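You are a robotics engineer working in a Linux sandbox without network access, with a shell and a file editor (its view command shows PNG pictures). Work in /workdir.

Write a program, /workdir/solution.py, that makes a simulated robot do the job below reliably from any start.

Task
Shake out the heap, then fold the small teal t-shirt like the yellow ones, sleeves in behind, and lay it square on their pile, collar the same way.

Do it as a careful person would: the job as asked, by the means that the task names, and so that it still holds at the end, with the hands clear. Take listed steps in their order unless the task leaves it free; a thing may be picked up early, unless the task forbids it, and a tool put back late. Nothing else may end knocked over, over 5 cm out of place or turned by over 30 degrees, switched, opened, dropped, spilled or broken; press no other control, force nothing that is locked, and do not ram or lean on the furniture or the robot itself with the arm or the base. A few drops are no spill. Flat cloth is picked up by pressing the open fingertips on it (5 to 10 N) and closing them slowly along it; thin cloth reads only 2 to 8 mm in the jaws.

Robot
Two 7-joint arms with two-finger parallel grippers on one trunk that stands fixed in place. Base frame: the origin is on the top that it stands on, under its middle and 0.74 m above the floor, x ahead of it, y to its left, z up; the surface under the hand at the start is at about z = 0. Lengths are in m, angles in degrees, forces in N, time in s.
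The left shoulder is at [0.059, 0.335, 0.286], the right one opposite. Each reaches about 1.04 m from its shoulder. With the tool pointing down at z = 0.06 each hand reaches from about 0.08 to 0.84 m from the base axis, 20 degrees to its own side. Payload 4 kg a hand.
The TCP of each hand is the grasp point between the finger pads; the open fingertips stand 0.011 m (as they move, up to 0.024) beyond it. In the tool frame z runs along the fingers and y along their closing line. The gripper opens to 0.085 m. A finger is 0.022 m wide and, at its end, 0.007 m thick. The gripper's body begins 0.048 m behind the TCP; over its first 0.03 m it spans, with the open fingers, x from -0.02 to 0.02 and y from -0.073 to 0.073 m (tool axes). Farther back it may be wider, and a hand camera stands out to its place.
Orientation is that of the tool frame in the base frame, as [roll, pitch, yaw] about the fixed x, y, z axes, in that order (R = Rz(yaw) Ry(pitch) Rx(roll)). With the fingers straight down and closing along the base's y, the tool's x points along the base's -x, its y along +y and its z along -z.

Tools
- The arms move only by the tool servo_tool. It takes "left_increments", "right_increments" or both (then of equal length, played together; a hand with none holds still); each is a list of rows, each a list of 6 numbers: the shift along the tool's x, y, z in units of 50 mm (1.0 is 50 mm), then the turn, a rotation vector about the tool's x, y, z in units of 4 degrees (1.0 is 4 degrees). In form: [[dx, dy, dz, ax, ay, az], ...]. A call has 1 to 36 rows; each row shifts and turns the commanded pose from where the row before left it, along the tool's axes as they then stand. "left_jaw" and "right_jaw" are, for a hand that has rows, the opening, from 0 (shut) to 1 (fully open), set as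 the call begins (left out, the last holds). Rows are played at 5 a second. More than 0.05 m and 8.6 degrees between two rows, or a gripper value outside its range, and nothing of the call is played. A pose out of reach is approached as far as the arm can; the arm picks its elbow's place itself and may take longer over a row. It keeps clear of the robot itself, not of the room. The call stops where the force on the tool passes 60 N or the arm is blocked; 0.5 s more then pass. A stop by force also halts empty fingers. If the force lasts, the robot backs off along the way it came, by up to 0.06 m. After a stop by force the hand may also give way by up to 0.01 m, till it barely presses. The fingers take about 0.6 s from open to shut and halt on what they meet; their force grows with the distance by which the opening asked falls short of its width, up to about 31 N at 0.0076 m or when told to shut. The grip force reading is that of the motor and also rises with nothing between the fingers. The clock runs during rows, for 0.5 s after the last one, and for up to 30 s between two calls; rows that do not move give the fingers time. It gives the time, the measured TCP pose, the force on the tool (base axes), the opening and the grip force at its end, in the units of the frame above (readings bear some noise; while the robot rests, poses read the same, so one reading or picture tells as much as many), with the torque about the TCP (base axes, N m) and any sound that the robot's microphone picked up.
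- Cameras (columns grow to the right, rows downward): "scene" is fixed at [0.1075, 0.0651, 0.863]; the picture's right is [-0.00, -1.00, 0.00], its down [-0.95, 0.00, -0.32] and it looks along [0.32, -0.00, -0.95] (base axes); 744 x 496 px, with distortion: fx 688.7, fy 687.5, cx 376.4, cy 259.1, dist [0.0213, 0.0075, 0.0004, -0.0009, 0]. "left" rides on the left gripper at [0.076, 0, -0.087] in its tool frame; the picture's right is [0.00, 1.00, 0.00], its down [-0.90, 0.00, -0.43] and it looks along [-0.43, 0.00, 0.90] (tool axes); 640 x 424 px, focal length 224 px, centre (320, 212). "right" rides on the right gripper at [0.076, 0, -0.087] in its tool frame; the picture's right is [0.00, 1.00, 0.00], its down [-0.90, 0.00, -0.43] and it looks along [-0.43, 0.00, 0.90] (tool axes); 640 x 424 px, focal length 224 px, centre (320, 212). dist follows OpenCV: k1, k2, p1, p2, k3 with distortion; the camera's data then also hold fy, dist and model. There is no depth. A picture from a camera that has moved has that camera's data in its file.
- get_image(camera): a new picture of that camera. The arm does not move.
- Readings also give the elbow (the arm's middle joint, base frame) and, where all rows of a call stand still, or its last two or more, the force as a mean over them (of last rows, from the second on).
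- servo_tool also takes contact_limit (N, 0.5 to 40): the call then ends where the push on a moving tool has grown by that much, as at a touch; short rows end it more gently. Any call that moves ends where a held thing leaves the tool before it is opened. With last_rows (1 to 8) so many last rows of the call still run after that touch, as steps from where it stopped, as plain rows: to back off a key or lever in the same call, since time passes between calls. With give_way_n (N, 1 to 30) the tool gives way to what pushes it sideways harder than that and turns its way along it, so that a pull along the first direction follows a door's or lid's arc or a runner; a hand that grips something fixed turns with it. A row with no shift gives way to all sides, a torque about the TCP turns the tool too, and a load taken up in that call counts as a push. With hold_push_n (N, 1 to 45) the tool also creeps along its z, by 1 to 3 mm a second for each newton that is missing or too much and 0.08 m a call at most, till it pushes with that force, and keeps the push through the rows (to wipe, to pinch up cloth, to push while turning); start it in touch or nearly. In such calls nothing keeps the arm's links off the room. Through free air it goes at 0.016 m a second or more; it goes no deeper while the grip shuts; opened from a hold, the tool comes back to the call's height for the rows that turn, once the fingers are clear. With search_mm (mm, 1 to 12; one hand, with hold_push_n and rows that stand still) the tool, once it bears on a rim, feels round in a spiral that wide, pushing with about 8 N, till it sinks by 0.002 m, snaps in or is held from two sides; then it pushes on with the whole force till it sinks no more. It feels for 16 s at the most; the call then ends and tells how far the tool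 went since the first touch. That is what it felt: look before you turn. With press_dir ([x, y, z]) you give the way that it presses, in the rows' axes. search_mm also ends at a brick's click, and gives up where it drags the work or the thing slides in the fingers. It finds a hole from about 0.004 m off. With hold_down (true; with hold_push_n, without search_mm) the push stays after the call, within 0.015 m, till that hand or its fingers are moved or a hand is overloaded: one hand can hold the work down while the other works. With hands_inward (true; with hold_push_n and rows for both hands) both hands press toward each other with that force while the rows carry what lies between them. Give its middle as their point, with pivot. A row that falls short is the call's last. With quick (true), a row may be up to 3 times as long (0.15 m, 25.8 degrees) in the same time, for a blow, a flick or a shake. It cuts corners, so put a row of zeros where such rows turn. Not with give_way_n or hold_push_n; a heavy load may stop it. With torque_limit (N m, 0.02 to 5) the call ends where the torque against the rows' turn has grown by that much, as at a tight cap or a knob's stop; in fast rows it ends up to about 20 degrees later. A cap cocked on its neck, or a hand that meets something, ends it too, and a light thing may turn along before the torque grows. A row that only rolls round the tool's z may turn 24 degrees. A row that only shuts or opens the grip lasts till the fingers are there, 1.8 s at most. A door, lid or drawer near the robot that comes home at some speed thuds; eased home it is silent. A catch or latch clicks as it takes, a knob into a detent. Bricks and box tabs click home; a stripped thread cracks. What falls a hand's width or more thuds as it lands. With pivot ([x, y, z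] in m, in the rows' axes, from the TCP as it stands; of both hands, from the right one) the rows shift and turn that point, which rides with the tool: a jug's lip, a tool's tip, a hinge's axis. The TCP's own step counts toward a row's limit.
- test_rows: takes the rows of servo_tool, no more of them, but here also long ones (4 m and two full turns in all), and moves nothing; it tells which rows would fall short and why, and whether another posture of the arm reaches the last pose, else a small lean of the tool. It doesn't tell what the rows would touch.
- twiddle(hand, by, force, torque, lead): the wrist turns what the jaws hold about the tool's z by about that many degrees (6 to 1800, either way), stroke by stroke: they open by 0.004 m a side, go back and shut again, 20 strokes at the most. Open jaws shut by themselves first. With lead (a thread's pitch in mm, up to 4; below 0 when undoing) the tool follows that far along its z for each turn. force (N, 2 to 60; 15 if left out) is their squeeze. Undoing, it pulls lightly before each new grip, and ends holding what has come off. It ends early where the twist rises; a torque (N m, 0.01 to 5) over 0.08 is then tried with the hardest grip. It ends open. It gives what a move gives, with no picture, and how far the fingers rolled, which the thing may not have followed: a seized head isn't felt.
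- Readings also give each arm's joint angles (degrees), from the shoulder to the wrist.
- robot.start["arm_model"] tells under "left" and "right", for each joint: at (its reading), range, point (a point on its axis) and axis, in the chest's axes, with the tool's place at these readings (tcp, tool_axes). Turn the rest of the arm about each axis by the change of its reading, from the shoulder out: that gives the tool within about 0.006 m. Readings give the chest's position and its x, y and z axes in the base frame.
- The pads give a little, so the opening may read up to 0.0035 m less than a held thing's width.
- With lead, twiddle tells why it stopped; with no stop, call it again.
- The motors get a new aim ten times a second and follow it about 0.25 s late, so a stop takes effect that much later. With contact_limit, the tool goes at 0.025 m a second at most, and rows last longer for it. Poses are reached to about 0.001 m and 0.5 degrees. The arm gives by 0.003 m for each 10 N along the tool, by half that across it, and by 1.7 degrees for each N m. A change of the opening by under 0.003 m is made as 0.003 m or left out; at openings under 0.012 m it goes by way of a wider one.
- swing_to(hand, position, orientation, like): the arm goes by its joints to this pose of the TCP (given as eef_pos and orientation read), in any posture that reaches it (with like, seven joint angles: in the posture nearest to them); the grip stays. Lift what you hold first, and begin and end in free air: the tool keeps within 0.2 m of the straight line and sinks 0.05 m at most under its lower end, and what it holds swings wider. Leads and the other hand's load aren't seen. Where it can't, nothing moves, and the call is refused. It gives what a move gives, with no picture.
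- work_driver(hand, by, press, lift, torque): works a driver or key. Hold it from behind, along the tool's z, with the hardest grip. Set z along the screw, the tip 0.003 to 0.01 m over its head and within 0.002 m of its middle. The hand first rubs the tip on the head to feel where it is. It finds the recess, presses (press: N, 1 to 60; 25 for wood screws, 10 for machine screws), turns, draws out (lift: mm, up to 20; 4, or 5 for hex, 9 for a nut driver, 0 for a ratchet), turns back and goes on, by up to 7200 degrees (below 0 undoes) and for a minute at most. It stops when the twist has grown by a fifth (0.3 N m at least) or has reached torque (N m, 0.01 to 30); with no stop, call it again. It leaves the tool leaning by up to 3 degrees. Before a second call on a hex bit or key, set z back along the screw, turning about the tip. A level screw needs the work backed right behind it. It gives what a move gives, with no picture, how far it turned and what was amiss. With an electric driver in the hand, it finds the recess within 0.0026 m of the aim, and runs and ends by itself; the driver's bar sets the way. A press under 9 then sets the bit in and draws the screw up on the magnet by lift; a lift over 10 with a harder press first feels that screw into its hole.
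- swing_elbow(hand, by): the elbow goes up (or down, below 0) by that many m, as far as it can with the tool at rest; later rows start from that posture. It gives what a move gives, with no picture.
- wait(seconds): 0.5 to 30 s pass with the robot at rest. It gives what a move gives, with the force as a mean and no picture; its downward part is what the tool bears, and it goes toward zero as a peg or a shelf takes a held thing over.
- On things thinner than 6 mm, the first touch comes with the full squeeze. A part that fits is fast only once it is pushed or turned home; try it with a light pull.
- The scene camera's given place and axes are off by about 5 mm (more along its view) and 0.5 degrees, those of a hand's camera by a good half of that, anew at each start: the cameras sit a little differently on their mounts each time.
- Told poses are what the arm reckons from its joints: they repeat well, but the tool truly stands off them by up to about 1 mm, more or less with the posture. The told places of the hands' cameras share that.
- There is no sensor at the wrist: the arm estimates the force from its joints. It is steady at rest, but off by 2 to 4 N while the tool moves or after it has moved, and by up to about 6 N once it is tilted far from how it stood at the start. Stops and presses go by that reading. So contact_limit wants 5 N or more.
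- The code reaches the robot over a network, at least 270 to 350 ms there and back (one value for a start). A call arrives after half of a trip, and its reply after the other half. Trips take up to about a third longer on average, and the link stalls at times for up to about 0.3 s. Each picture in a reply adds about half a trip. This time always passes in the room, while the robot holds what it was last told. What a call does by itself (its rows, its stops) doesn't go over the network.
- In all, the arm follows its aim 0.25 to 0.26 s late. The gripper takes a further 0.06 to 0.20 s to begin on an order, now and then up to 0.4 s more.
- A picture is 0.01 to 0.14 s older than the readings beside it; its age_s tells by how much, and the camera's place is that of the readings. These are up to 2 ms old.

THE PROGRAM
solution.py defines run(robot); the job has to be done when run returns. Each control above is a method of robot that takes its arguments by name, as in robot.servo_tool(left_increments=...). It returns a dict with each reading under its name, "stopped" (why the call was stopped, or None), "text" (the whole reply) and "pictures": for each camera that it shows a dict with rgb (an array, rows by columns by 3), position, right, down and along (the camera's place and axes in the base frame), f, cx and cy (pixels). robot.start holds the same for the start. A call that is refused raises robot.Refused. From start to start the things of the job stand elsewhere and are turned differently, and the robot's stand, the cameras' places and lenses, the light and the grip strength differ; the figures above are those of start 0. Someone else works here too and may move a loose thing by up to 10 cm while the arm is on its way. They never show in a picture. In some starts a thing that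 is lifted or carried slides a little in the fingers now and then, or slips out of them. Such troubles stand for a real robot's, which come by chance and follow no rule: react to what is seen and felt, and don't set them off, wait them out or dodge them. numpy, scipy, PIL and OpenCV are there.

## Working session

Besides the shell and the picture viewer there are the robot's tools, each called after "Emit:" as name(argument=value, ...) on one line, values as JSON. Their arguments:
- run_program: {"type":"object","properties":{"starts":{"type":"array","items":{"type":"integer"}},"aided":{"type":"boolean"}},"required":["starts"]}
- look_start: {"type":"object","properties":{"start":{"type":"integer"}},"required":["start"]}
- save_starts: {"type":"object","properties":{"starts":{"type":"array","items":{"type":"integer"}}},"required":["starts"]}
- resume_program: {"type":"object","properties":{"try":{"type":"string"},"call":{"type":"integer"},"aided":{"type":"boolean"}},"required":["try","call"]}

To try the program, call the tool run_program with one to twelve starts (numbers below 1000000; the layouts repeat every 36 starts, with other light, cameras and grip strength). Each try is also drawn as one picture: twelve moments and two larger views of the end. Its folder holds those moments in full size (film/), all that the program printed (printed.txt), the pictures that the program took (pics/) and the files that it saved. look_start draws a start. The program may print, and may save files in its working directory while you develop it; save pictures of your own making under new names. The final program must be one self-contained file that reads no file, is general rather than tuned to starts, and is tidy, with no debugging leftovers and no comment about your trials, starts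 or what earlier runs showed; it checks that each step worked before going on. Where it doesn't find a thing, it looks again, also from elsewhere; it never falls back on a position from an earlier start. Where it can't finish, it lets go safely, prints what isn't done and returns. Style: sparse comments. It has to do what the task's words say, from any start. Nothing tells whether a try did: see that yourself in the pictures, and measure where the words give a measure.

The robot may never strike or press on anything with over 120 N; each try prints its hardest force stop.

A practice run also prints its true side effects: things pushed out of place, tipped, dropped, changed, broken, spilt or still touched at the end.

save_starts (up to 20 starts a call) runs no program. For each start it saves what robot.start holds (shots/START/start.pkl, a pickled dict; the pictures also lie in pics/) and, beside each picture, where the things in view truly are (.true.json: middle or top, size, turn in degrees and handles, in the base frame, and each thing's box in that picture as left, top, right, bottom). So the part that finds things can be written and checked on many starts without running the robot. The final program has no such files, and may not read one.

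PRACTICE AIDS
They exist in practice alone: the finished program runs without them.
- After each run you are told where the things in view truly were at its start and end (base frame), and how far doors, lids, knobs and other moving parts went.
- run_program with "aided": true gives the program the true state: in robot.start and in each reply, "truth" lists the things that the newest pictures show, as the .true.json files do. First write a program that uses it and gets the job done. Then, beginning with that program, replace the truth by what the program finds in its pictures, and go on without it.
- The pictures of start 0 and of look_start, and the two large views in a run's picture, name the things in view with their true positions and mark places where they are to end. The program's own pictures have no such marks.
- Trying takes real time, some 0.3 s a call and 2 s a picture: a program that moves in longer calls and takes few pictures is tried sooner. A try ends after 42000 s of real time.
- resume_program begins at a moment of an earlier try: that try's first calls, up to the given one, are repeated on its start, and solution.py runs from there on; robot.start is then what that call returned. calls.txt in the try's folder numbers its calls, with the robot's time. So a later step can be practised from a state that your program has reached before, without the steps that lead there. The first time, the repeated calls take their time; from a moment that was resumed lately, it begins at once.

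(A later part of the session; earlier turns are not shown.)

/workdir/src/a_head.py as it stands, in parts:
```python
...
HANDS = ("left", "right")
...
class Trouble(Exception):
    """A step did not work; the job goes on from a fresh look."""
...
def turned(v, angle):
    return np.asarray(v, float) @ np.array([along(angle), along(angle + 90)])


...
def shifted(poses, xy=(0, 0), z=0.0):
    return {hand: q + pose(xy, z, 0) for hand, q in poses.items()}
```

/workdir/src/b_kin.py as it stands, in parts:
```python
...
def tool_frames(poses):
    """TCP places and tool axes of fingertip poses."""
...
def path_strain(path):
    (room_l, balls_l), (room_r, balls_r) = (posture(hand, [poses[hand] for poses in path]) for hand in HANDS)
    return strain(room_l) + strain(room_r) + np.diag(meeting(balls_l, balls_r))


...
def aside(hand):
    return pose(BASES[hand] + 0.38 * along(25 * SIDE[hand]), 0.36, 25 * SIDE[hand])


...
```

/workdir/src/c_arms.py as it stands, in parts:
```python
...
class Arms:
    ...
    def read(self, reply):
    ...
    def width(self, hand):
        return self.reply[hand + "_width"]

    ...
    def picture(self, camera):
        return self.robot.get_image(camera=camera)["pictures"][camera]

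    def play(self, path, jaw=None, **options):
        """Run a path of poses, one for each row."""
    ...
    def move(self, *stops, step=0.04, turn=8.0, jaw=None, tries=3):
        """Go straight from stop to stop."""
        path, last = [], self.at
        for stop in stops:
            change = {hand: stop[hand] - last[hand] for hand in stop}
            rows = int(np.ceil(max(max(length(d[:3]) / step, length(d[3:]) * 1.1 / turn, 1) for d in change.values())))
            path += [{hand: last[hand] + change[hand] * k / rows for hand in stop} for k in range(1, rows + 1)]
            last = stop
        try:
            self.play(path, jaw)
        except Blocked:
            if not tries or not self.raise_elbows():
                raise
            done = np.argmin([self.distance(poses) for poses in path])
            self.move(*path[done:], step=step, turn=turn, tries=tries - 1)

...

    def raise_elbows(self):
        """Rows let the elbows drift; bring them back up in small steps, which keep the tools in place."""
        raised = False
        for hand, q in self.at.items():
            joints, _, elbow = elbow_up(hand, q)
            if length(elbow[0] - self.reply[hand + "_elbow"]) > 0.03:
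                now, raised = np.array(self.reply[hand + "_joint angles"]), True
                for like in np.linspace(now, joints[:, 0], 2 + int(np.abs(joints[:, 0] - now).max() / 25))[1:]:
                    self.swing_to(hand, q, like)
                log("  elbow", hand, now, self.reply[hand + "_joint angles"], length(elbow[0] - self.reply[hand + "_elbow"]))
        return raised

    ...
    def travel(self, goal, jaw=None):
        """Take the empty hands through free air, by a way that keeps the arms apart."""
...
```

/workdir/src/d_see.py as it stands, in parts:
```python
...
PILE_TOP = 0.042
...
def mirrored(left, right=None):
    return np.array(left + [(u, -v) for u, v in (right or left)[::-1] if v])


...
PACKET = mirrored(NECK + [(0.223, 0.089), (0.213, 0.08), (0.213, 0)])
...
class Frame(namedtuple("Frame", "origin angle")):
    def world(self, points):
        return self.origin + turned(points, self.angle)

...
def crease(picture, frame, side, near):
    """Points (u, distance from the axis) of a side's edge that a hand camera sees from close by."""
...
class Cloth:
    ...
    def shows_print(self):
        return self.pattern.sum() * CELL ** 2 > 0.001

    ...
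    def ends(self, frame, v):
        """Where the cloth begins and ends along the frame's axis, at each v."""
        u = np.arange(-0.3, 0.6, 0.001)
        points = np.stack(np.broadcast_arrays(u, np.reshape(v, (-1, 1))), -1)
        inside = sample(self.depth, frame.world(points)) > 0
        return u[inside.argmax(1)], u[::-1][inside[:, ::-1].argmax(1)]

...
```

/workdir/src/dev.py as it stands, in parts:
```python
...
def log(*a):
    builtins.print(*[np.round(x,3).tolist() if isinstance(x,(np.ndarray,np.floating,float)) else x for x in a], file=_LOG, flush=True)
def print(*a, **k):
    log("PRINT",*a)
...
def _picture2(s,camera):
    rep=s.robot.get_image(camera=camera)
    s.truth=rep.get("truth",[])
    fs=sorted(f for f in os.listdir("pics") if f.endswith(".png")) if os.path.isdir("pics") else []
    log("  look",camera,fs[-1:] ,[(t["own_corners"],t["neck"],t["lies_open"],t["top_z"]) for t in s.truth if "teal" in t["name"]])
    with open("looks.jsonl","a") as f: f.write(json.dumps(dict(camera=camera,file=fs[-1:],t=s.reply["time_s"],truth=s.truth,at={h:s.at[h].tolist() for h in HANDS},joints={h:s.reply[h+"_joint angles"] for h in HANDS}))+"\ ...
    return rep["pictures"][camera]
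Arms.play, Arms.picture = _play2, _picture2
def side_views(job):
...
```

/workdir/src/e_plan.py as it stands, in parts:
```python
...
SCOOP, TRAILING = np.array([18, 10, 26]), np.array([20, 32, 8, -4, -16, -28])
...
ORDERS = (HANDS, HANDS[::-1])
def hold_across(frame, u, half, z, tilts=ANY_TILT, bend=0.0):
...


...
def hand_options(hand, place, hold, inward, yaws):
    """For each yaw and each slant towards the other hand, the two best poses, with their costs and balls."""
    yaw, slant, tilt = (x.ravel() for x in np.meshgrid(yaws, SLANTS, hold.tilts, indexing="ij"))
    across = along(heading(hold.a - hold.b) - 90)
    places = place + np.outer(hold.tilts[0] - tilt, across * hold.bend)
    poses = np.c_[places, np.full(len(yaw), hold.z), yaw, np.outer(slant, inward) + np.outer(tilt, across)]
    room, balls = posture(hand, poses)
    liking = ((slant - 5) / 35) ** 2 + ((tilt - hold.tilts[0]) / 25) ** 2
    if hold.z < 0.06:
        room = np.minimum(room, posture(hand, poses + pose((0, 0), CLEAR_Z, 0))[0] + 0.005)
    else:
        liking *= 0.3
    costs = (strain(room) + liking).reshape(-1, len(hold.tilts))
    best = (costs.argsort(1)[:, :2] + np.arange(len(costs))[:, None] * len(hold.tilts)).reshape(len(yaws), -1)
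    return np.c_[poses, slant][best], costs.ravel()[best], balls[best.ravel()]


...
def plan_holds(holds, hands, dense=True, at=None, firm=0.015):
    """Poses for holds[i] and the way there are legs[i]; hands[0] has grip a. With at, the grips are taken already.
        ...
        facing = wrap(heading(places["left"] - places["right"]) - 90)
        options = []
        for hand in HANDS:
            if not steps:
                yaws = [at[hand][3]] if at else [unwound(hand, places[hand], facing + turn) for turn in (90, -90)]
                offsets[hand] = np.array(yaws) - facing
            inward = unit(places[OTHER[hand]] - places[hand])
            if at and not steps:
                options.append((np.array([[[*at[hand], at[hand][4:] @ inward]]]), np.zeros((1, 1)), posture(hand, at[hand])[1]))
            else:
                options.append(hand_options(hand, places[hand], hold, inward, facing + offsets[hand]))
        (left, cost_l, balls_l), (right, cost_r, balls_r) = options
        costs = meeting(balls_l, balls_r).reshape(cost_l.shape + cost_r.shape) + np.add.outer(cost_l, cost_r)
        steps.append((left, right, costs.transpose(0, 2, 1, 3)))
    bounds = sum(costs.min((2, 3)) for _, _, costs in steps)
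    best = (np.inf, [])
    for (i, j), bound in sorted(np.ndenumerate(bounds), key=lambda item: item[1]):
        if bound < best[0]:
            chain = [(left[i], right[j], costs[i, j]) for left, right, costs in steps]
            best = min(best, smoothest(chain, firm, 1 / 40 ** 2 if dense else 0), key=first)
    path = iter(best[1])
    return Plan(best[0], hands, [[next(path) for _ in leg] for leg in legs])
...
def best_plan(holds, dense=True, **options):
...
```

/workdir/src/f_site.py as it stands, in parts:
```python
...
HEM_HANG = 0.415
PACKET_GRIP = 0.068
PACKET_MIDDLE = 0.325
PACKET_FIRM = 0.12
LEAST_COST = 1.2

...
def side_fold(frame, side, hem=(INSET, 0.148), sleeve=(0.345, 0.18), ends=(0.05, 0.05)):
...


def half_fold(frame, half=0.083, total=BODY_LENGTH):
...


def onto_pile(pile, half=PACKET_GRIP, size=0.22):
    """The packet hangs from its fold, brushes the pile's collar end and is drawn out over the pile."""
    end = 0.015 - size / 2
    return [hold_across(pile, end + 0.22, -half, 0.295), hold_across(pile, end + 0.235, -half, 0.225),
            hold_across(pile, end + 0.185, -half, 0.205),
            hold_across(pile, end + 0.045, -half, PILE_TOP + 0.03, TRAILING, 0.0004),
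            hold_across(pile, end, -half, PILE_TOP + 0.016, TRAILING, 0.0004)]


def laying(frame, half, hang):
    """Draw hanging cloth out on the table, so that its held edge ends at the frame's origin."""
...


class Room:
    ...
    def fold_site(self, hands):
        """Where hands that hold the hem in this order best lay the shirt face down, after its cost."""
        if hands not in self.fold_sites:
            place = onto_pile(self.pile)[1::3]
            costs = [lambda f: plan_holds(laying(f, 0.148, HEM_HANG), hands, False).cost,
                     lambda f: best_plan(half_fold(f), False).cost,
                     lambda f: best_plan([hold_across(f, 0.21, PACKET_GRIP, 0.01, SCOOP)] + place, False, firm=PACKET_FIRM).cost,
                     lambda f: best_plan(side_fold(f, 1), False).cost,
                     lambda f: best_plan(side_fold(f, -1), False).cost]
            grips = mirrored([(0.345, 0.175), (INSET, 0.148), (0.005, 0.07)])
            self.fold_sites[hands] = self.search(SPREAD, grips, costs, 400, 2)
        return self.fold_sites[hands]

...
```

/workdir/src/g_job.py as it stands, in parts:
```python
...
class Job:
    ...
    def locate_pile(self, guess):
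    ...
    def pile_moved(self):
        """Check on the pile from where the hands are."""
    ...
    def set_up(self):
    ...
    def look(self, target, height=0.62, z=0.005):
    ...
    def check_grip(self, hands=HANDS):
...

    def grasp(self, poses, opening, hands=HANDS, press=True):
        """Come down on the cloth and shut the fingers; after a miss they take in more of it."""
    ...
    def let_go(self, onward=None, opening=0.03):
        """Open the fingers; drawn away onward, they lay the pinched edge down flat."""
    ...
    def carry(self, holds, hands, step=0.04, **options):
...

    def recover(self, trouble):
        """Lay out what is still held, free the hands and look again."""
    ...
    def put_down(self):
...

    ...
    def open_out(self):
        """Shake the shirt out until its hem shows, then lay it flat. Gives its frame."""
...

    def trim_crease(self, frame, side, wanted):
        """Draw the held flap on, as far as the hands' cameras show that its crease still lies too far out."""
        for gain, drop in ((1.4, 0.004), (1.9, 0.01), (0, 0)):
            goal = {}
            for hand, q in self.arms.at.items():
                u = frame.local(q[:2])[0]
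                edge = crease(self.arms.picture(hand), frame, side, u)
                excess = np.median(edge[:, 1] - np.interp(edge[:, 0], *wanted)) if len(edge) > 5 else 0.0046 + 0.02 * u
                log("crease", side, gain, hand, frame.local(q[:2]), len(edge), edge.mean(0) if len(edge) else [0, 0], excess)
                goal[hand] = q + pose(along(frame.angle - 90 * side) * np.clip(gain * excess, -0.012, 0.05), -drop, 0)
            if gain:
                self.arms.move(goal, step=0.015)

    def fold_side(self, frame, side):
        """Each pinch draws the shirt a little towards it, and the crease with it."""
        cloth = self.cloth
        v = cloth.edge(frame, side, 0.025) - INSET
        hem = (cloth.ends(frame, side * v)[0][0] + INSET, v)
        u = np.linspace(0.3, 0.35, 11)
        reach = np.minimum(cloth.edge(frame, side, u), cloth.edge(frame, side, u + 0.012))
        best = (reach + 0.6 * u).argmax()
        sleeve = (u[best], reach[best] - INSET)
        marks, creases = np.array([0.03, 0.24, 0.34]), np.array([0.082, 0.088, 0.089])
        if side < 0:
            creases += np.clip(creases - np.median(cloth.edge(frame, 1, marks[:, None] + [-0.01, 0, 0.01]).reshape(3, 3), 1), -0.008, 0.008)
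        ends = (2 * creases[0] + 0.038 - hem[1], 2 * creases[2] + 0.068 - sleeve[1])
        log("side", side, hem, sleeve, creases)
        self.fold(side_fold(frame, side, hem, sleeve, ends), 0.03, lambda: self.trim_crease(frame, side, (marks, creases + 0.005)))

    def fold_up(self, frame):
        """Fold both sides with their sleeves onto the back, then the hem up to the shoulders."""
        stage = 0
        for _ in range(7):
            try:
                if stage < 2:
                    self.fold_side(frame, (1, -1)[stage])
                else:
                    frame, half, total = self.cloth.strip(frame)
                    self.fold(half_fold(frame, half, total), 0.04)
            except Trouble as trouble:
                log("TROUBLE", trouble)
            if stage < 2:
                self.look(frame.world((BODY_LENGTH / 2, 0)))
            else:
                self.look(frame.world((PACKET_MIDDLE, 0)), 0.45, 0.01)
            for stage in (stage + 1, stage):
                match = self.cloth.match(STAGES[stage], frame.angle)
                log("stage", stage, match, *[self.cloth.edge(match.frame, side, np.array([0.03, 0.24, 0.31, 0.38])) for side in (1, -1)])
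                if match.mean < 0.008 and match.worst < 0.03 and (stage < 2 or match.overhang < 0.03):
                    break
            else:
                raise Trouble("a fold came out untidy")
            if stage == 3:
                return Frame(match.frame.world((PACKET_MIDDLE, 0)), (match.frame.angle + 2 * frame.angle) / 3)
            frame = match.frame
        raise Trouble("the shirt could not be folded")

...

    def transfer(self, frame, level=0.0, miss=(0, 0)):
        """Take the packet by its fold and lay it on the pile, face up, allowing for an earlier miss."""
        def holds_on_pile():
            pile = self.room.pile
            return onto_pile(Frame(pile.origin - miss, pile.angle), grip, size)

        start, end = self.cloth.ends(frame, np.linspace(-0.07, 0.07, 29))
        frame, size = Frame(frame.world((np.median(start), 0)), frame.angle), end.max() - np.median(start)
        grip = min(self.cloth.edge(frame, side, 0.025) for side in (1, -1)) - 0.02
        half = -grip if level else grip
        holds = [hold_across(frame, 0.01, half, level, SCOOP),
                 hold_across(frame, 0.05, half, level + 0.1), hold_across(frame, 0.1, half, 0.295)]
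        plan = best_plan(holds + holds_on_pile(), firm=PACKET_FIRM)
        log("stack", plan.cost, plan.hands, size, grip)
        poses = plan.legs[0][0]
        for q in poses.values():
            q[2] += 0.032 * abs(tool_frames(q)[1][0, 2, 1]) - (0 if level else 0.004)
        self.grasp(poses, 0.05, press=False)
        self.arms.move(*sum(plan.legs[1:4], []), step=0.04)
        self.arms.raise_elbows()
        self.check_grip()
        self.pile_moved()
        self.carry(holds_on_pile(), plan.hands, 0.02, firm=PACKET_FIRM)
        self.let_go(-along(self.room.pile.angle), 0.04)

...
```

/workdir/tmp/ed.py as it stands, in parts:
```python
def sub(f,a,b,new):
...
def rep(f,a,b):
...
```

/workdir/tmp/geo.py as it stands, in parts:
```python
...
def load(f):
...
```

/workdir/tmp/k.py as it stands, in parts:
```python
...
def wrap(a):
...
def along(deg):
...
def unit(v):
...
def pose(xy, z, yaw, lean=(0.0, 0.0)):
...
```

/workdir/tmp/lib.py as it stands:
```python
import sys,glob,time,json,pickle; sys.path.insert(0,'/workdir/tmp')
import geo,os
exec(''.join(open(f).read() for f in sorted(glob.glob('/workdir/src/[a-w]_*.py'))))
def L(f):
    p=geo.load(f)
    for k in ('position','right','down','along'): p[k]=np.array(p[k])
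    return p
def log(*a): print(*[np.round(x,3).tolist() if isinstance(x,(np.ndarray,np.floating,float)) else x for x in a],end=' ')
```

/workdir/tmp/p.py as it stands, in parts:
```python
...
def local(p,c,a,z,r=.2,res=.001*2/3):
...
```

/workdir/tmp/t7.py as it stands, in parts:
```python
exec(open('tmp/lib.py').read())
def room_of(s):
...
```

```bash
cd /workdir && cat > tmp/e1.py <<'E'
exec(open('tmp/ed.py').read())
rep('c_arms.py','''        try:
            self.play(path, jaw)
        except Blocked:''','''        pauses = [row for row in range(12, len(path) - 4, 12) if min(q[2] for q in path[row].values()) > 0.27]
        try:
            for start, end in zip([0] + pauses, pauses + [len(path)]):
                if start:
                    self.raise_elbows(0.12)
                self.play(path[start:end], jaw)
        except Blocked:''')
rep('c_arms.py','def raise_elbows(self):','def raise_elbows(self, drift=0.03):')
rep('c_arms.py','"_elbow"]) > 0.03:','"_elbow"]) > drift:')
rep('e_plan.py','return np.c_[poses, slant][best]','return np.c_[poses, slant, tilt][best]')
rep('e_plan.py','at[hand][4:] @ inward]]]','at[hand][4:] @ inward, 0]]]')
rep('e_plan.py','''        steps.append((left, right, costs.t''','''        if hold.bend:
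            costs += (np.subtract.outer(left[..., 7], right[..., 7]) / 16) ** 2
        steps.append((left, right, costs.t''')
rep('f_site.py','TRAILING, 0.0004','TRAILING, 0.0005')
sub('f_site.py','def onto_pile','    return [hold_across(pile, end + 0.22,','''def off_table(fold, half=PACKET_GRIP, bite=PACKET_BITE):
    return [hold_across(fold, bite, half, 0, SCOOP, -0.0003), hold_across(fold, 0.05, half, 0.1), hold_across(fold, 0.1, half, 0.295)]


def onto_pile(pile, half=PACKET_GRIP, bite=PACKET_BITE, size=0.22):
    """The packet hangs from its fold, brushes the pile's collar end and is drawn out over the pile."""
    end = bite + 0.005 - size / 2
''')
rep('f_site.py','PACKET_FIRM = 0.12\n','PACKET_BITE = 0.014\nPACKET_FIRM = 0.24\n')
sub('f_site.py','            place = onto_pile','            grips = mirrored([(0.345','''            costs = [lambda f: plan_holds(laying(f, 0.148, HEM_HANG), hands, False).cost,
                     lambda f: best_plan(half_fold(f), False).cost,
                     lambda f: best_plan(lifted(f)[:1] + onto_pile(self.pile)[1::3], False, firm=PACKET_FIRM).cost / 2,
                     lambda f: best_plan(side_fold(f, 1), False).cost,
                     lambda f: best_plan(side_fold(f, -1), False).cost,
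                     lambda f: best_plan(lifted(f) + onto_pile(self.pile), firm=PACKET_FIRM).cost / 3]
''')
rep('f_site.py','''        if hands not in self.fold_sites:
''','''        def lifted(frame):
            return off_table(Frame(frame.world((0.215, 0)), frame.angle))

        if hands not in self.fold_sites:
''')
sub('g_job.py','    def trim_crease','    def fold_side','''    def trim_crease(self, frame, side, wanted, drop):
        """Draw the held flap on, as far as the hands' cameras show that its crease still lies too far out."""
        for gain, blind in ((1.5, 1), (2.4, 0.7), (2.4, 0), (2.0, 0)):
            goal, worst = {}, 0
            for hand, q in self.arms.at.items():
                u = frame.local(q[:2])[0]
                edge = crease(self.arms.picture(hand), frame, side, u)
                excess = np.median(edge[:, 1] - np.interp(edge[:, 0], *wanted)) if len(edge) > 5 else blind * (0.008 + 0.015 * u)
                log("crease", side, gain, hand, frame.local(q[:2]), len(edge), edge.mean(0) if len(edge) else [0, 0], excess)
                goal[hand] = q + pose(along(frame.angle - 90 * side) * np.clip(gain * excess, -0.012, 0.04), 0, 0)
                worst = max(worst, abs(excess))
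            self.arms.move(goal, step=0.015)
            if worst < 0.005:
                break
        self.arms.move(shifted(self.arms.at, z=-drop))

''')
rep('g_job.py','''        self.fold(side_fold(frame, side, hem, sleeve, ends), 0.03, lambda: self.trim_crease(frame, side, (marks, creases + 0.005)))''',
'''        self.fold(side_fold(frame, side, hem, sleeve, ends), 0.03,
                  lambda: self.trim_crease(frame, side, (marks, creases + 0.006), 0.008 + 0.003 * side))''')
rep('g_job.py','''        if side < 0:
            creases +=''','''        if side < 0:
            creases += 0.002 +''')
sub('g_job.py','    def transfer(self',None,'''    def take_packet(self, frame):
        """Take the packet by its fold, deep enough to hold the folded sides too. Gives the plan and the measures of the grip."""
        for deeper in (0, 0.006, 0.012):
            start, end = self.cloth.ends(frame, np.linspace(-0.07, 0.07, 29))
            left, right = (self.cloth.edge(frame, side, np.median(start) + 0.03) for side in (1, -1))
            fold = Frame(frame.world((np.median(start), (left - right) / 2)), frame.angle)
            grip = ((left + right) / 2 - 0.023, PACKET_BITE + deeper, end.max() - np.median(start))
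            plan = best_plan(off_table(fold, *grip[:2]) + onto_pile(self.room.pile, *grip), firm=PACKET_FIRM)
            log("stack", plan.cost, plan.hands, np.array(grip))
            poses = {hand: q + pose((0, 0), 0.036 * abs(tool_frames(q)[1][0, 2, 1]) - 0.0055, 0) for hand, q in plan.legs[0][0].items()}
            with suppress(Trouble):
                self.grasp(poses, 0.058 + 2 * deeper, press=False)
                if min(self.arms.width(hand) for hand in HANDS) > 0.0046 - deeper / 6:
                    return plan, grip
                self.let_go(-along(frame.angle), 0.05)
            log("TROUBLE thin grip")
            frame = self.packet(self.look(frame.origin, 0.45, 0.01).match(PACKET, frame.angle), frame.angle)
        raise Trouble("the folded shirt could not be taken up")

    def packet(self, match, angle):
        if match.worst > 0.03 or match.overhang > 0.018:
            raise Trouble("the folded shirt is untidy")
        return Frame(match.frame.world((PACKET_MIDDLE, 0)), match.frame.angle + np.clip(2 / 3 * wrap(angle - match.frame.angle), -2, 2))

    def stack(self, frame):
        self.locate_pile(self.room.pile.origin)
        plan, grip = self.take_packet(frame)
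        self.arms.move(*sum(plan.legs[1:4], []))
        self.arms.raise_elbows()
        self.check_grip()
        self.pile_moved()
        self.carry(onto_pile(self.room.pile, *grip), plan.hands, 0.02, firm=PACKET_FIRM)
        self.let_go(-along(self.room.pile.angle), 0.04)

    def inspect(self, leeway):
        pile = self.room.pile
        cloth = self.look(pile.origin, 0.45, PILE_TOP + 0.01)
        rim = pile.local(cloth.rim)
        match = cloth.match(PACKET, pile.angle)
        log("RESULT", rim.min(0), rim.max(0), cloth.area, cloth.shows_print(), np.array(match[:3]), pile.local(match.frame.world((PACKET_MIDDLE, 0))), match.frame.angle - pile.angle)
        log(side_views(self))
        if not cloth.shows_print() or match.overhang > leeway or match.worst > leeway + 0.005:
            raise Trouble("it did not keep its shape")
        if np.abs(np.array([-rim.min(0), rim.max(0)]) - [0.113, 0.093]).max() > leeway:
            raise Trouble("its edges are off those of the pile")

    def run(self):
        self.set_up()
        for attempts_left in (2, 1, 0):
            try:
                self.stack(self.fold_up(self.open_out()))
                return self.inspect(0.025 - 0.0015 * attempts_left)
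            except Trouble as trouble:
                if not attempts_left:
                    raise
                self.recover(trouble)


def run(robot):
    job = Job(robot)
    try:
        job.run()
    except Trouble as trouble:
        with suppress(Trouble):
            job.put_down()
        print(f"The teal shirt does not lie neatly folded on the pile: {trouble}.")
    with suppress(Trouble):
        job.arms.travel({hand: aside(hand) for hand in HANDS})
''')
rep('g_job.py','''return Frame(match.frame.world((PACKET_MIDDLE, 0)), (match.frame.angle + 2 * frame.angle) / 3)''','''return self.packet(match, frame.angle)''')
rep('dev.py','''    return rep["pictures"][camera]''','''    p=rep["pictures"][camera]
    if fs:
        os.makedirs("kept",exist_ok=True)
        pickle.dump({**p,"rgb":cv2.imencode(".jpg",np.asarray(p["rgb"],np.uint8),[1,95,cv2.IMWRITE_JPEG_SAMPLING_FACTOR,cv2.IMWRITE_JPEG_SAMPLING_FACTOR_444])[1]},open("kept/"+fs[-1][:-4]+".pkl","wb"))
    return p''')
s=open('tmp/lib.py').read()
if 'kept' not in s:
    s=s.replace("    p=geo.load(f)\n","    k=f.replace('/pics/','/kept/')[:-4]+'.pkl'\n    if os.path.exists(k):\n        p=pickle.load(open(k,'rb')); p['rgb']=cv2.imdecode(p['rgb'],1)\n    else: p=geo.load(f)\n"); open('tmp/lib.py','w').write(s)
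E
python tmp/e1.py; sh build.sh dev; python -c "
import cv2,numpy as np
print(len(cv2.imencode('.jpg',cv2.imread('shots/0/pics/000_left.png'),[1,95,cv2.IMWRITE_JPEG_SAMPLING_FACTOR,cv2.IMWRITE_JPEG_SAMPLING_FACTOR_444])[1]))"
cat > tmp/t12.py <<'E'
__name__='x'
exec(open('tmp/t7.py').read())
def tr(f,pile): return best_plan(off_table(Frame(f.world((.215,0)),f.angle))+onto_pile(pile),firm=PACKET_FIRM)
def d(poses):
    a,b=poses['left'],poses['right']; i=unit(b[:2]-a[:2]); n=turned(i,90); return '%d %d|%d %d'%tuple(np.round([a[4:]@i,-b[4:]@i,a[4:]@n,b[4:]@n]))
for s in map(int,sys.argv[1:]):
    r=room_of(s); o=[]; t0=time.time()
    for hands in ORDERS:
        c,f=r.fold_site(hands); p=tr(f,r.pile); o.append('%4.1f (%.2f %5.2f %4d) tr %4.1f st %.1f %s > %s'%(c,*f.origin,wrap(f.angle),p.cost,path_strain(sum(p.legs,[])).max(),d(p.legs[0][0]),d(p.legs[-1][-1])))
    print(s,' || '.join(o),'%ds'%(time.time()-t0),flush=True)
E
(python tmp/t12.py 15 1 4 5 35 > tmp/o1 & python tmp/t12.py 22 27 29 32 14 > tmp/o2; wait); cat tmp/o1 tmp/o2
```

```text
117120
15 13.9 (0.30 -0.18   49) tr 17.6 st 1.1 0 30|10 10 > -14 29|-33 -21 || 20.1 (0.51  0.09 -117) tr 34.1 st 1.3 0 30|18 9 > -27 29|-35 -11 66s
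1 15.4 (0.55 -0.09  103) tr 13.0 st 1.1 20 10|-10 -18 > 19 11|-17 -28 || 13.6 (0.54 -0.07  111) tr 11.8 st 0.7 20 10|-10 -10 > 19 11|-17 -28 58s
4 15.9 (0.29  0.20  -78) tr 13.0 st 0.2 10 30|10 10 > 10 40|-8 2 || 14.3 (0.39  0.15 -105) tr 14.0 st 0.2 10 30|10 10 > 10 40|-8 2 57s
5 17.0 (0.16 -0.26   49) tr  4.3 st 0.5 10 20|10 10 > 10 20|-8 -8 || 25.3 (0.15 -0.26   48) tr  4.3 st 0.5 10 20|10 10 > 10 20|-8 -8 41s
35  6.5 (0.28 -0.26   56) tr  3.5 st 0.3 10 20|10 10 > 10 20|-20 -20 ||  7.4 (0.49  0.07 -116) tr  5.3 st 0.4 10 20|18 10 > 10 20|-20 -20 49s
22 17.5 (0.56 -0.09  106) tr 12.8 st 0.7 20 10|-10 -18 > 21 9|-27 -16 || 13.5 (0.56 -0.08  121) tr 11.4 st 0.7 20 10|-10 -10 > 21 9|-27 -16 63s
27 19.7 (0.26 -0.21   65) tr 24.2 st 0.7 0 30|10 10 > 1 43|-8 23 || 19.3 (0.44  0.13 -114) tr 25.6 st 0.7 10 30|18 9 > 11 43|-7 23 73s
29 18.6 (0.39  0.19  -95) tr 21.3 st 1.6 20 30|10 10 > 30 40|-8 -8 || 17.9 (0.39  0.15 -102) tr 22.7 st 1.6 20 30|10 10 > 30 40|-8 -8 61s
32 21.6 (0.16  0.00  -44) tr  9.2 st 1.0 30 -15|10 10 > 30 0|-8 -8 || 58.9 (0.11 -0.05  -30) tr  9.2 st 1.1 30 -15|10 10 > 30 0|-8 -8 37s
14  8.0 (0.27 -0.22   64) tr  5.5 st 0.6 0 30|10 10 > 0 30|-20 -20 ||  7.7 (0.44  0.12 -114) tr  6.1 st 0.5 10 20|18 10 > 11 20|-20 -9 50s
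```

```bash
cd /workdir && cat build.sh && wc -l src/* && ls runs | tail -15 && cat src/g_job.py
```

```text
cat src/[a-w]_*.py > solution.py
[ "$1" = dev ] && cat src/dev.py >> solution.py
python -m py_compile solution.py
   75 src/a_head.py
  128 src/b_kin.py
  133 src/c_arms.py
  299 src/d_see.py
   38 src/dev.py
  106 src/e_plan.py
  123 src/f_site.py
  453 src/g_job.py
   12 src/x_survey.py
   30 src/x_t.py
 1397 total
019_start82
019_start83
019_start84
020_start85
020_start86
020_start87
020_start88
020_start89
020_start90
020_start91
020_start92
020_start93
020_start94
020_start95
020_start96
# ---------------------------------------------------------------- the job

class Job:
    def __init__(self, robot):
        self.arms = Arms(robot)
        self.table = self.room = self.cloth = self.laid = None
        self.misses = 0

    # looking

    def survey(self, x=0.47, y=0.25):
        self.arms.travel({hand: view_pose(hand, np.array([x, y * SIDE[hand]]), 0.62)[1] for hand in HANDS})
        return [self.arms.picture(hand) for hand in HANDS]

    def view(self, target, height, choice=0):
        views = [(*view_pose(hand, target, height), hand) for hand in HANDS]
        _, q, hand = sorted(views, key=lambda view: view[0] + 0.1 * length(target - BASES[view[2]]))[choice]
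        with suppress(Blocked):
            self.arms.travel({hand: q, OTHER[hand]: aside(OTHER[hand])})
        return self.arms.picture(hand)

    def evidence(self, pictures):
        scene = pile_evidence(self.arms.picture("scene"), self.table, on_hand=False)
        return scene + sum(pile_evidence(picture, self.table) for picture in pictures)

    def locate_pile(self, guess):
        evidence = 0
        for choice, height in ((0, 0.42), (1, 0.5), (0, 0.34)):
            evidence = evidence + pile_evidence(self.view(guess, height, choice), self.table)
            score, lead, pile = find_pile(evidence)
            log("pile", score, lead, pile)
            if score > 0.85 and lead > 0.12 and length(pile.origin - guess) < 0.06:
                self.room = Room(self.table, pile)
                return pile
            guess = pile.origin if score > 0.5 else guess
        raise Trouble("the pile was not found")

    def pile_moved(self):
        """Check on the pile from where the hands are."""
        evidence, old = self.evidence([self.arms.picture(hand) for hand in HANDS]), self.room.pile
        score, _, pile = find_pile(evidence * (length(GRID - old.origin) < 0.3))
        stays = refined(lambda f: pile_score(evidence, f), old)
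        log("watch", score, stays[0], length(pile.origin - old.origin))
        if score < 0.7 or (stays[0] > score - 0.3 and length(stays[1].origin - old.origin) < 0.022):
            return False
        pile = Frame(pile.origin, old.angle + wrap(2 * (pile.angle - old.angle)) / 2)
        self.room = Room(self.table, refined(lambda f: pile_score(evidence, f), pile)[1])
        log("TROUBLE pile moved", old, self.room.pile)
        return True

    def set_up(self):
        pictures = []
        for x, y in ((0.47, 0.25), (0.36, 0.48), (0.62, 0.3)):
            pictures += self.survey(x, y)
            self.table = find_table(pictures)
            self.cloth = Cloth(pictures, self.table)
            with suppress(Trouble):
                self.locate_pile(find_pile(self.evidence(pictures[-2:]))[2].origin)
            if self.room and self.cloth.found:
                return self.look(self.cloth.middle, 0.45)
        raise Trouble("the teal shirt was not found" if self.room else "the pile was not found")

    def look(self, target, height=0.62, z=0.005):
        for attempt in range(4):
            pictures = [self.view(target, height, attempt // 2)]
            cloth = Cloth(pictures, self.table, z)
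            if not cloth.found:
                cloth = Cloth(self.survey(), self.table, z)
            elif length(cloth.middle - target) < 0.08 or attempt == 3:
                if len(cloth.unseen):
                    cloth = Cloth(pictures + [self.view((target + cloth.unseen.mean(0)) / 2, 0.62)], self.table, z)
                self.cloth = cloth
                return cloth
            if cloth.found:
                target = cloth.middle
        raise Trouble("the teal shirt was not found")

    def still_there(self, hand, q):
        picture = self.arms.picture(hand)
        rgb, seen = from_above(picture, q[2] + 0.005)
        near = seen & (length(GRID - q[:2]) < 0.05) & ~grown(self.cloth.pattern, 0.02)
        cells, teal = GRID[near], tealness(rgb)[near] > 0
        rays = np.linspace(cells, (cells + np.array(picture["position"][:2])) / 2, 8)
        wrong = np.where(teal, sample(self.cloth.depth, rays).max(0) < -0.012, self.cloth.depth[near] > 0.012)
        log("still there", hand, wrong.sum() * CELL ** 2 * 1e4)
        return wrong.sum() * CELL ** 2 < 4e-4 * (1 + self.misses) ** 2

    # gripping

    def holding(self):
        return [hand for hand in HANDS if 0.0006 < self.arms.width(hand) < 0.02]

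    def check_grip(self, hands=HANDS):
        if len(self.holding()) < len(hands):
            raise Trouble("the cloth is not in the fingers")

    def grasp(self, poses, opening, hands=HANDS, press=True):
        """Come down on the cloth and shut the fingers; after a miss they take in more of it."""
        arms = self.arms
        try:
            arms.travel(shifted(poses, z=CLEAR_Z), opening + 0.008 * min(self.misses, 2))
            arms.raise_elbows()
            poses = {hand: poses[hand] for hand in hands}
            arms.move(shifted(poses, z=0.06))
            if not all([self.still_there(hand, q) for hand, q in poses.items()]):
                raise Trouble("the shirt is no longer where it was seen")
            arms.move(shifted(poses, z=0.02), shifted(poses, z=0.002))
            if press:
                arms.stay(2, hands=hands, hold_push_n=7)
                arms.stay(1, 0, hands, hold_push_n=7)
            else:
                arms.stay(1, 0, hands)
            self.check_grip(hands)
        except Trouble:
            self.misses += 1
            self.let_go()
            raise
        self.misses = 0

    def let_go(self, onward=None, opening=0.03):
        """Open the fingers; drawn away onward, they lay the pinched edge down flat."""
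        self.arms.stay(1, opening if onward is None else 0.6 * opening)
        if onward is not None:
            with suppress(Blocked):
                at = self.arms.at
                self.arms.move(shifted(at, onward * 0.018, 0.012), shifted(at, onward * 0.03, 0.04), step=0.012, jaw=opening)
        self.arms.rise()

    def carry(self, holds, hands, step=0.04, **options):
        plan = plan_holds([held(self.arms.at, hands)] + holds, hands, at=self.arms.at, **options)
        log("carry", plan.cost)
        self.arms.move(*sum(plan.legs[1:], []), step=step)

    def recover(self, trouble):
        """Lay out what is still held, free the hands and look again."""
        log("TROUBLE", trouble)
        with suppress(Trouble):
            if self.holding():
                self.lay_out()
        self.put_down()
        self.look(self.cloth.middle)

    def put_down(self):
        with suppress(Trouble):
            if self.holding():
                self.arms.move({hand: pose(q[:2], min(q[2], 0.12), q[3], q[4:]) for hand, q in self.arms.at.items()})
        self.let_go()

    # opening the shirt

    def span(self):
        return length(self.arms.at["left"][:2] - self.arms.at["right"][:2])

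    def line(self):
        return unit(self.arms.at["left"][:2] - self.arms.at["right"][:2])

    def lifting(self, grips, hands, height, width, then=(), level=0.0):
        """The plan for taking up two places of the cloth, so that it hangs free, with room to be spread."""
        pull = 0.6 * (self.cloth.middle - np.mean(grips, 0))
        facing = np.clip(wrap(heading((grips[0] - grips[1]) * SIDE[hands[0]]) - 90), -20, 20)
        spans = (min(0.9 * length(grips[0] - grips[1]), width), width)
        holds = [Hold(*grips, level, UPRIGHT), Hold(*(0.96 * grips + 0.04 * grips[::-1] + pull), 0.28, ANY_TILT)]
        ways = [holds + [hold_across(Frame(np.array([x, 0]), facing), 0, SIDE[hands[0]] * span / 2, height) for span in spans]
                + list(then) for x in (0.34, 0.42)]
        return plan_holds(min(ways, key=lambda way: plan_holds(way, hands, False).cost), hands)

    def lift(self, plan, hands=HANDS, opening=0.03):
        log("lift", plan.cost, plan.hands)
        self.grasp(plan.legs[0][0], opening, hands)
        self.arms.move(*plan.legs[1], *plan.legs[2])
        self.arms.raise_elbows()
        self.check_grip(hands)
        self.pile_moved()

    def spread(self, limit):
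        """Draw the hands apart until the cloth is taut."""
        def widen(by):
            self.arms.move({hand: q + pose(self.line() * SIDE[hand] * by / 2, 0, 0) for hand, q in self.arms.at.items()})

        def tension():
            return (self.arms.force("right") - self.arms.force("left"))[:2] @ self.line() / 2

        readings, taut = [tension()], False
        while self.span() < limit - 0.004 and len(readings) < 30:
            widen(min(0.008 if taut else 0.02, limit - self.span()))
            excess = tension() - max(np.median(readings), 0.6)
            if excess > (1.8 if taut else 3.2):
                widen(-min(0.007 * excess - 0.005, 0.025))
                break
            taut = excess > 1.5
            readings.append(tension())

    def shake(self):
        across = turned(self.line(), -90)
        with suppress(Blocked):
            self.arms.play([shifted(self.arms.at, across * 0.055 * k) for k in (1, 1, -1, -1, 1, 1, -1, -1, 0, 0)])

    def lay(self, frame, hands, half, hang):
        holds = laying(frame, half, hang)
        above = holds[0]._replace(z=hang + 0.04)
        self.carry([held(self.arms.at, hands)._replace(z=hang + 0.06), above] + holds, hands)
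        self.laid = frame if len(self.holding()) == 2 and half > 0.19 else None
        self.let_go(-along(frame.angle))

    def lay_out(self):
        holding = self.holding()
        half = self.span() / 2 if len(holding) == 2 else 0.13
        hang = 0.38 if half > 0.19 else 0.44
        cost, frame, hands = self.room.lay_site(self.arms.at, half, hang, holding)
        log("lay_out", cost, frame, hands, half)
        self.lay(frame, hands, half, hang)
        self.look(frame.world((hang - 0.24, 0)))

    def far_pairs(self):
        """Pairs of grips, best first: far apart, and off the line by which the cloth was last stretched in vain."""
        corners = [c._replace(place=c.place + c.inward * INSET) for c in self.cloth.corners()]
        corners = [c for c in corners if sample(self.room.for_fingers, c.place)[0] > -0.012]
        pairs = []
        for p, q in combinations(corners, 2):
            grips = np.array([p.place, q.place])
            merit = length(p.place - q.place) + (min(p.turn, 80) + min(q.turn, 80)) / 2000
            if self.laid:
                merit += 2 * self.laid.local(grips)[:, 0].max()
            if length(p.place - q.place) > 0.14:
                pairs.append((-merit, grips))
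        return sorted(pairs, key=first)[:6]

    def shake_out(self, pairs):
        """Take the cloth by the best pair of grips that the arms manage, spread it, shake it and lay it out."""
        best = (np.inf, None)
        for (demerit, grips), hands in product(pairs, ORDERS):
            if demerit < best[0]:
                plan = self.lifting(grips, hands, 0.46, 0.54)
                if plan.cost < 60:
                    best = min(best, (demerit + max(plan.cost - 10, plan.cost / 10) / 200, plan), key=first)
        if best[1]:
            self.lift(best[1])
            self.spread(0.56)
        else:
            self.lift_anywhere()
        self.shake()
        self.check_grip(HANDS[:1])
        self.lay_out()

    def lift_anywhere(self):
        """Take the cloth with one hand, where its fingers have room on the table or on the pile."""
        room = np.minimum(np.maximum(self.room.for_fingers, self.room.on_pile - 0.03), self.cloth.depth - 0.005)
        place = GRID.reshape(-1, 2)[(np.minimum(room, 0.012) - 0.02 * length(GRID - [0.4, 0])).argmax()]
        level = 0.008 + PILE_TOP * (sample(self.room.on_pile, place)[0] > -0.03)
        plans = [self.lifting(np.array([place, place + 0.28 * along(way * SIDE[hands[1]])]), hands, 0.5, 0.26, level=level)
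                 for hands, way in product(ORDERS, (55, 90, 125))]
        plan = min(plans, key=first)
        self.lift(plan, plan.hands[:1], 0.045)

    def lay_by_hem(self, hem):
        """Hang the shirt from its hem and lay it flat, face down."""
        grips = np.array([self.cloth.outermost(hem, (-1, side), self.room.for_fingers) for side in (1, -1)])
        way = 1 if self.cloth.lies_face_down(hem) else -1
        plans = []
        for hands in ORDERS:
            cost, site = self.room.fold_site(hands[::way])
            plan = self.lifting(grips, hands, 0.48, 0.3, laying(site, 0.148 * way, HEM_HANG))
            log("site", way, hands, cost, site, plan.cost)
            plans.append((cost + plan.cost, plan))
        plan = min(plans, key=first)[1]
        self.lift(plan)
        self.spread(0.301)
        hands = plan.hands[::way]
        site = self.room.fold_site(hands)[1]
        self.lay(site, hands, self.span() / 2, HEM_HANG)
        self.look(site.world((BODY_LENGTH / 2, 0)))

    def open_out(self):
        """Shake the shirt out until its hem shows, then lay it flat. Gives its frame."""
        by_hem = 0
        for attempt in range(12):
            flaw, hem = self.cloth.hem()
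            flat = self.cloth.match(SPREAD, hem.angle)
            log("hem", flaw, self.cloth.area, flat, self.cloth.shows_print())
            leeway = 1 + 0.08 * attempt
            if flat.mean < 0.0035 * leeway and flat.worst < 0.014 * leeway and not self.cloth.shows_print():
                return flat.frame
            try:
                if flaw > 1.3:
                    by_hem = 0
                    self.shake_out(self.far_pairs())
                elif by_hem < 2:
                    by_hem += 1
                    self.lay_by_hem(hem)
                else:
                    by_hem = 0
                    sleeves = np.array([self.cloth.outermost(hem, (0.6, side), self.room.for_fingers) for side in (1, -1)])
                    self.shake_out([(-2, sleeves)] + self.far_pairs())
            except Trouble as trouble:
                self.recover(trouble)
        raise Trouble("the shirt would not lie flat")

    # folding

    def fold(self, holds, opening, trim=None):
        plan = best_plan(holds)
        log("fold", plan.cost, plan.hands, sample(self.room.for_fingers, np.array(holds[0][:2])))
        keys = [leg[-1] for leg in plan.legs]
        self.grasp(keys[0], opening)
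        ways = {hand: length(keys[2][hand][:2] - keys[0][hand][:2]) for hand in HANDS}
        arch, path = holds[1].z / ways[plan.hands[0]], []
        for angle in np.linspace(0, np.pi, max(9, int(max(ways.values()) / 0.022)))[1:]:
            weights = [max(np.cos(angle), 0), 1 - abs(np.cos(angle)), max(-np.cos(angle), 0)]
            path.append({hand: weights @ np.array([key[hand] for key in keys]) for hand in HANDS})
            for hand in HANDS:
                path[-1][hand][2] = holds[2].z * angle / np.pi + arch * ways[hand] * np.sin(angle)
        try:
            self.arms.move(*path)
            if trim:
                trim()
        except Trouble:
            with suppress(Trouble):
                self.arms.move(*path[np.argmin([self.arms.distance(poses) for poses in path])::-1])
            self.let_go(unit(holds[0].a - holds[2].a))
            raise
        self.let_go(unit(holds[2].a - holds[0].a))

    def trim_crease(self, frame, side, wanted, drop):
        """Draw the held flap on, as far as the hands' cameras show that its crease still lies too far out."""
        for gain, blind in ((1.5, 1), (2.4, 0.7), (2.4, 0), (2.0, 0)):
            goal, worst = {}, 0
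            for hand, q in self.arms.at.items():
                u = frame.local(q[:2])[0]
                edge = crease(self.arms.picture(hand), frame, side, u)
                excess = np.median(edge[:, 1] - np.interp(edge[:, 0], *wanted)) if len(edge) > 5 else blind * (0.008 + 0.015 * u)
                log("crease", side, gain, hand, frame.local(q[:2]), len(edge), edge.mean(0) if len(edge) else [0, 0], excess)
                goal[hand] = q + pose(along(frame.angle - 90 * side) * np.clip(gain * excess, -0.012, 0.04), 0, 0)
                worst = max(worst, abs(excess))
            self.arms.move(goal, step=0.015)
            if worst < 0.005:
                break
        self.arms.move(shifted(self.arms.at, z=-drop))

    def fold_side(self, frame, side):
        """Each pinch draws the shirt a little towards it, and the crease with it."""
        cloth = self.cloth
        v = cloth.edge(frame, side, 0.025) - INSET
        hem = (cloth.ends(frame, side * v)[0][0] + INSET, v)
        u = np.linspace(0.3, 0.35, 11)
        reach = np.minimum(cloth.edge(frame, side, u), cloth.edge(frame, side, u + 0.012))
        best = (reach + 0.6 * u).argmax()
        sleeve = (u[best], reach[best] - INSET)
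        marks, creases = np.array([0.03, 0.24, 0.34]), np.array([0.082, 0.088, 0.089])
        if side < 0:
            creases += 0.002 + np.clip(creases - np.median(cloth.edge(frame, 1, marks[:, None] + [-0.01, 0, 0.01]).reshape(3, 3), 1), -0.008, 0.008)
        ends = (2 * creases[0] + 0.038 - hem[1], 2 * creases[2] + 0.068 - sleeve[1])
        log("side", side, hem, sleeve, creases)
        self.fold(side_fold(frame, side, hem, sleeve, ends), 0.03,
                  lambda: self.trim_crease(frame, side, (marks, creases + 0.006), 0.008 + 0.003 * side))

    def fold_up(self, frame):
        """Fold both sides with their sleeves onto the back, then the hem up to the shoulders."""
        stage = 0
        for _ in range(7):
            try:
                if stage < 2:
                    self.fold_side(frame, (1, -1)[stage])
                else:
                    frame, half, total = self.cloth.strip(frame)
                    self.fold(half_fold(frame, half, total), 0.04)
            except Trouble as trouble:
                log("TROUBLE", trouble)
            if stage < 2:
                self.look(frame.world((BODY_LENGTH / 2, 0)))
            else:
                self.look(frame.world((PACKET_MIDDLE, 0)), 0.45, 0.01)
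            for stage in (stage + 1, stage):
                match = self.cloth.match(STAGES[stage], frame.angle)
                log("stage", stage, match, *[self.cloth.edge(match.frame, side, np.array([0.03, 0.24, 0.31, 0.38])) for side in (1, -1)])
                if match.mean < 0.008 and match.worst < 0.03 and (stage < 2 or match.overhang < 0.03):
                    break
            else:
                raise Trouble("a fold came out untidy")
            if stage == 3:
                return self.packet(match, frame.angle)
            frame = match.frame
        raise Trouble("the shirt could not be folded")

    # stacking

    def take_packet(self, frame):
        """Take the packet by its fold, deep enough to hold the folded sides too. Gives the plan and the measures of the grip."""
        for deeper in (0, 0.006, 0.012):
            start, end = self.cloth.ends(frame, np.linspace(-0.07, 0.07, 29))
            left, right = (self.cloth.edge(frame, side, np.median(start) + 0.03) for side in (1, -1))
            fold = Frame(frame.world((np.median(start), (left - right) / 2)), frame.angle)
            grip = ((left + right) / 2 - 0.023, PACKET_BITE + deeper, end.max() - np.median(start))
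            plan = best_plan(off_table(fold, *grip[:2]) + onto_pile(self.room.pile, *grip), firm=PACKET_FIRM)
            log("stack", plan.cost, plan.hands, np.array(grip))
            poses = {hand: q + pose((0, 0), 0.036 * abs(tool_frames(q)[1][0, 2, 1]) - 0.0055, 0) for hand, q in plan.legs[0][0].items()}
            with suppress(Trouble):
                self.grasp(poses, 0.058 + 2 * deeper, press=False)
                if min(self.arms.width(hand) for hand in HANDS) > 0.0046 - deeper / 6:
                    return plan, grip
                self.let_go(-along(frame.angle), 0.05)
            log("TROUBLE thin grip")
            frame = self.packet(self.look(frame.origin, 0.45, 0.01).match(PACKET, frame.angle), frame.angle)
        raise Trouble("the folded shirt could not be taken up")

    def packet(self, match, angle):
        if match.worst > 0.03 or match.overhang > 0.018:
            raise Trouble("the folded shirt is untidy")
        return Frame(match.frame.world((PACKET_MIDDLE, 0)), match.frame.angle + np.clip(2 / 3 * wrap(angle - match.frame.angle), -2, 2))

    def stack(self, frame):
        self.locate_pile(self.room.pile.origin)
        plan, grip = self.take_packet(frame)
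        self.arms.move(*sum(plan.legs[1:4], []))
        self.arms.raise_elbows()
        self.check_grip()
        self.pile_moved()
        self.carry(onto_pile(self.room.pile, *grip), plan.hands, 0.02, firm=PACKET_FIRM)
        self.let_go(-along(self.room.pile.angle), 0.04)

    def inspect(self, leeway):
        pile = self.room.pile
        cloth = self.look(pile.origin, 0.45, PILE_TOP + 0.01)
        rim = pile.local(cloth.rim)
        match = cloth.match(PACKET, pile.angle)
        log("RESULT", rim.min(0), rim.max(0), cloth.area, cloth.shows_print(), np.array(match[:3]), pile.local(match.frame.world((PACKET_MIDDLE, 0))), match.frame.angle - pile.angle)
        log(side_views(self))
        if not cloth.shows_print() or match.overhang > leeway or match.worst > leeway + 0.005:
            raise Trouble("it did not keep its shape")
        if np.abs(np.array([-rim.min(0), rim.max(0)]) - [0.113, 0.093]).max() > leeway:
            raise Trouble("its edges are off those of the pile")

    def run(self):
        self.set_up()
        for attempts_left in (2, 1, 0):
            try:
                self.stack(self.fold_up(self.open_out()))
                return self.inspect(0.025 - 0.0015 * attempts_left)
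            except Trouble as trouble:
                if not attempts_left:
                    raise
                self.recover(trouble)


def run(robot):
    job = Job(robot)
    try:
        job.run()
    except Trouble as trouble:
        with suppress(Trouble):
            job.put_down()
        print(f"The teal shirt does not lie neatly folded on the pile: {trouble}.")
    with suppress(Trouble):
        job.arms.travel({hand: aside(hand) for hand in HANDS})
```

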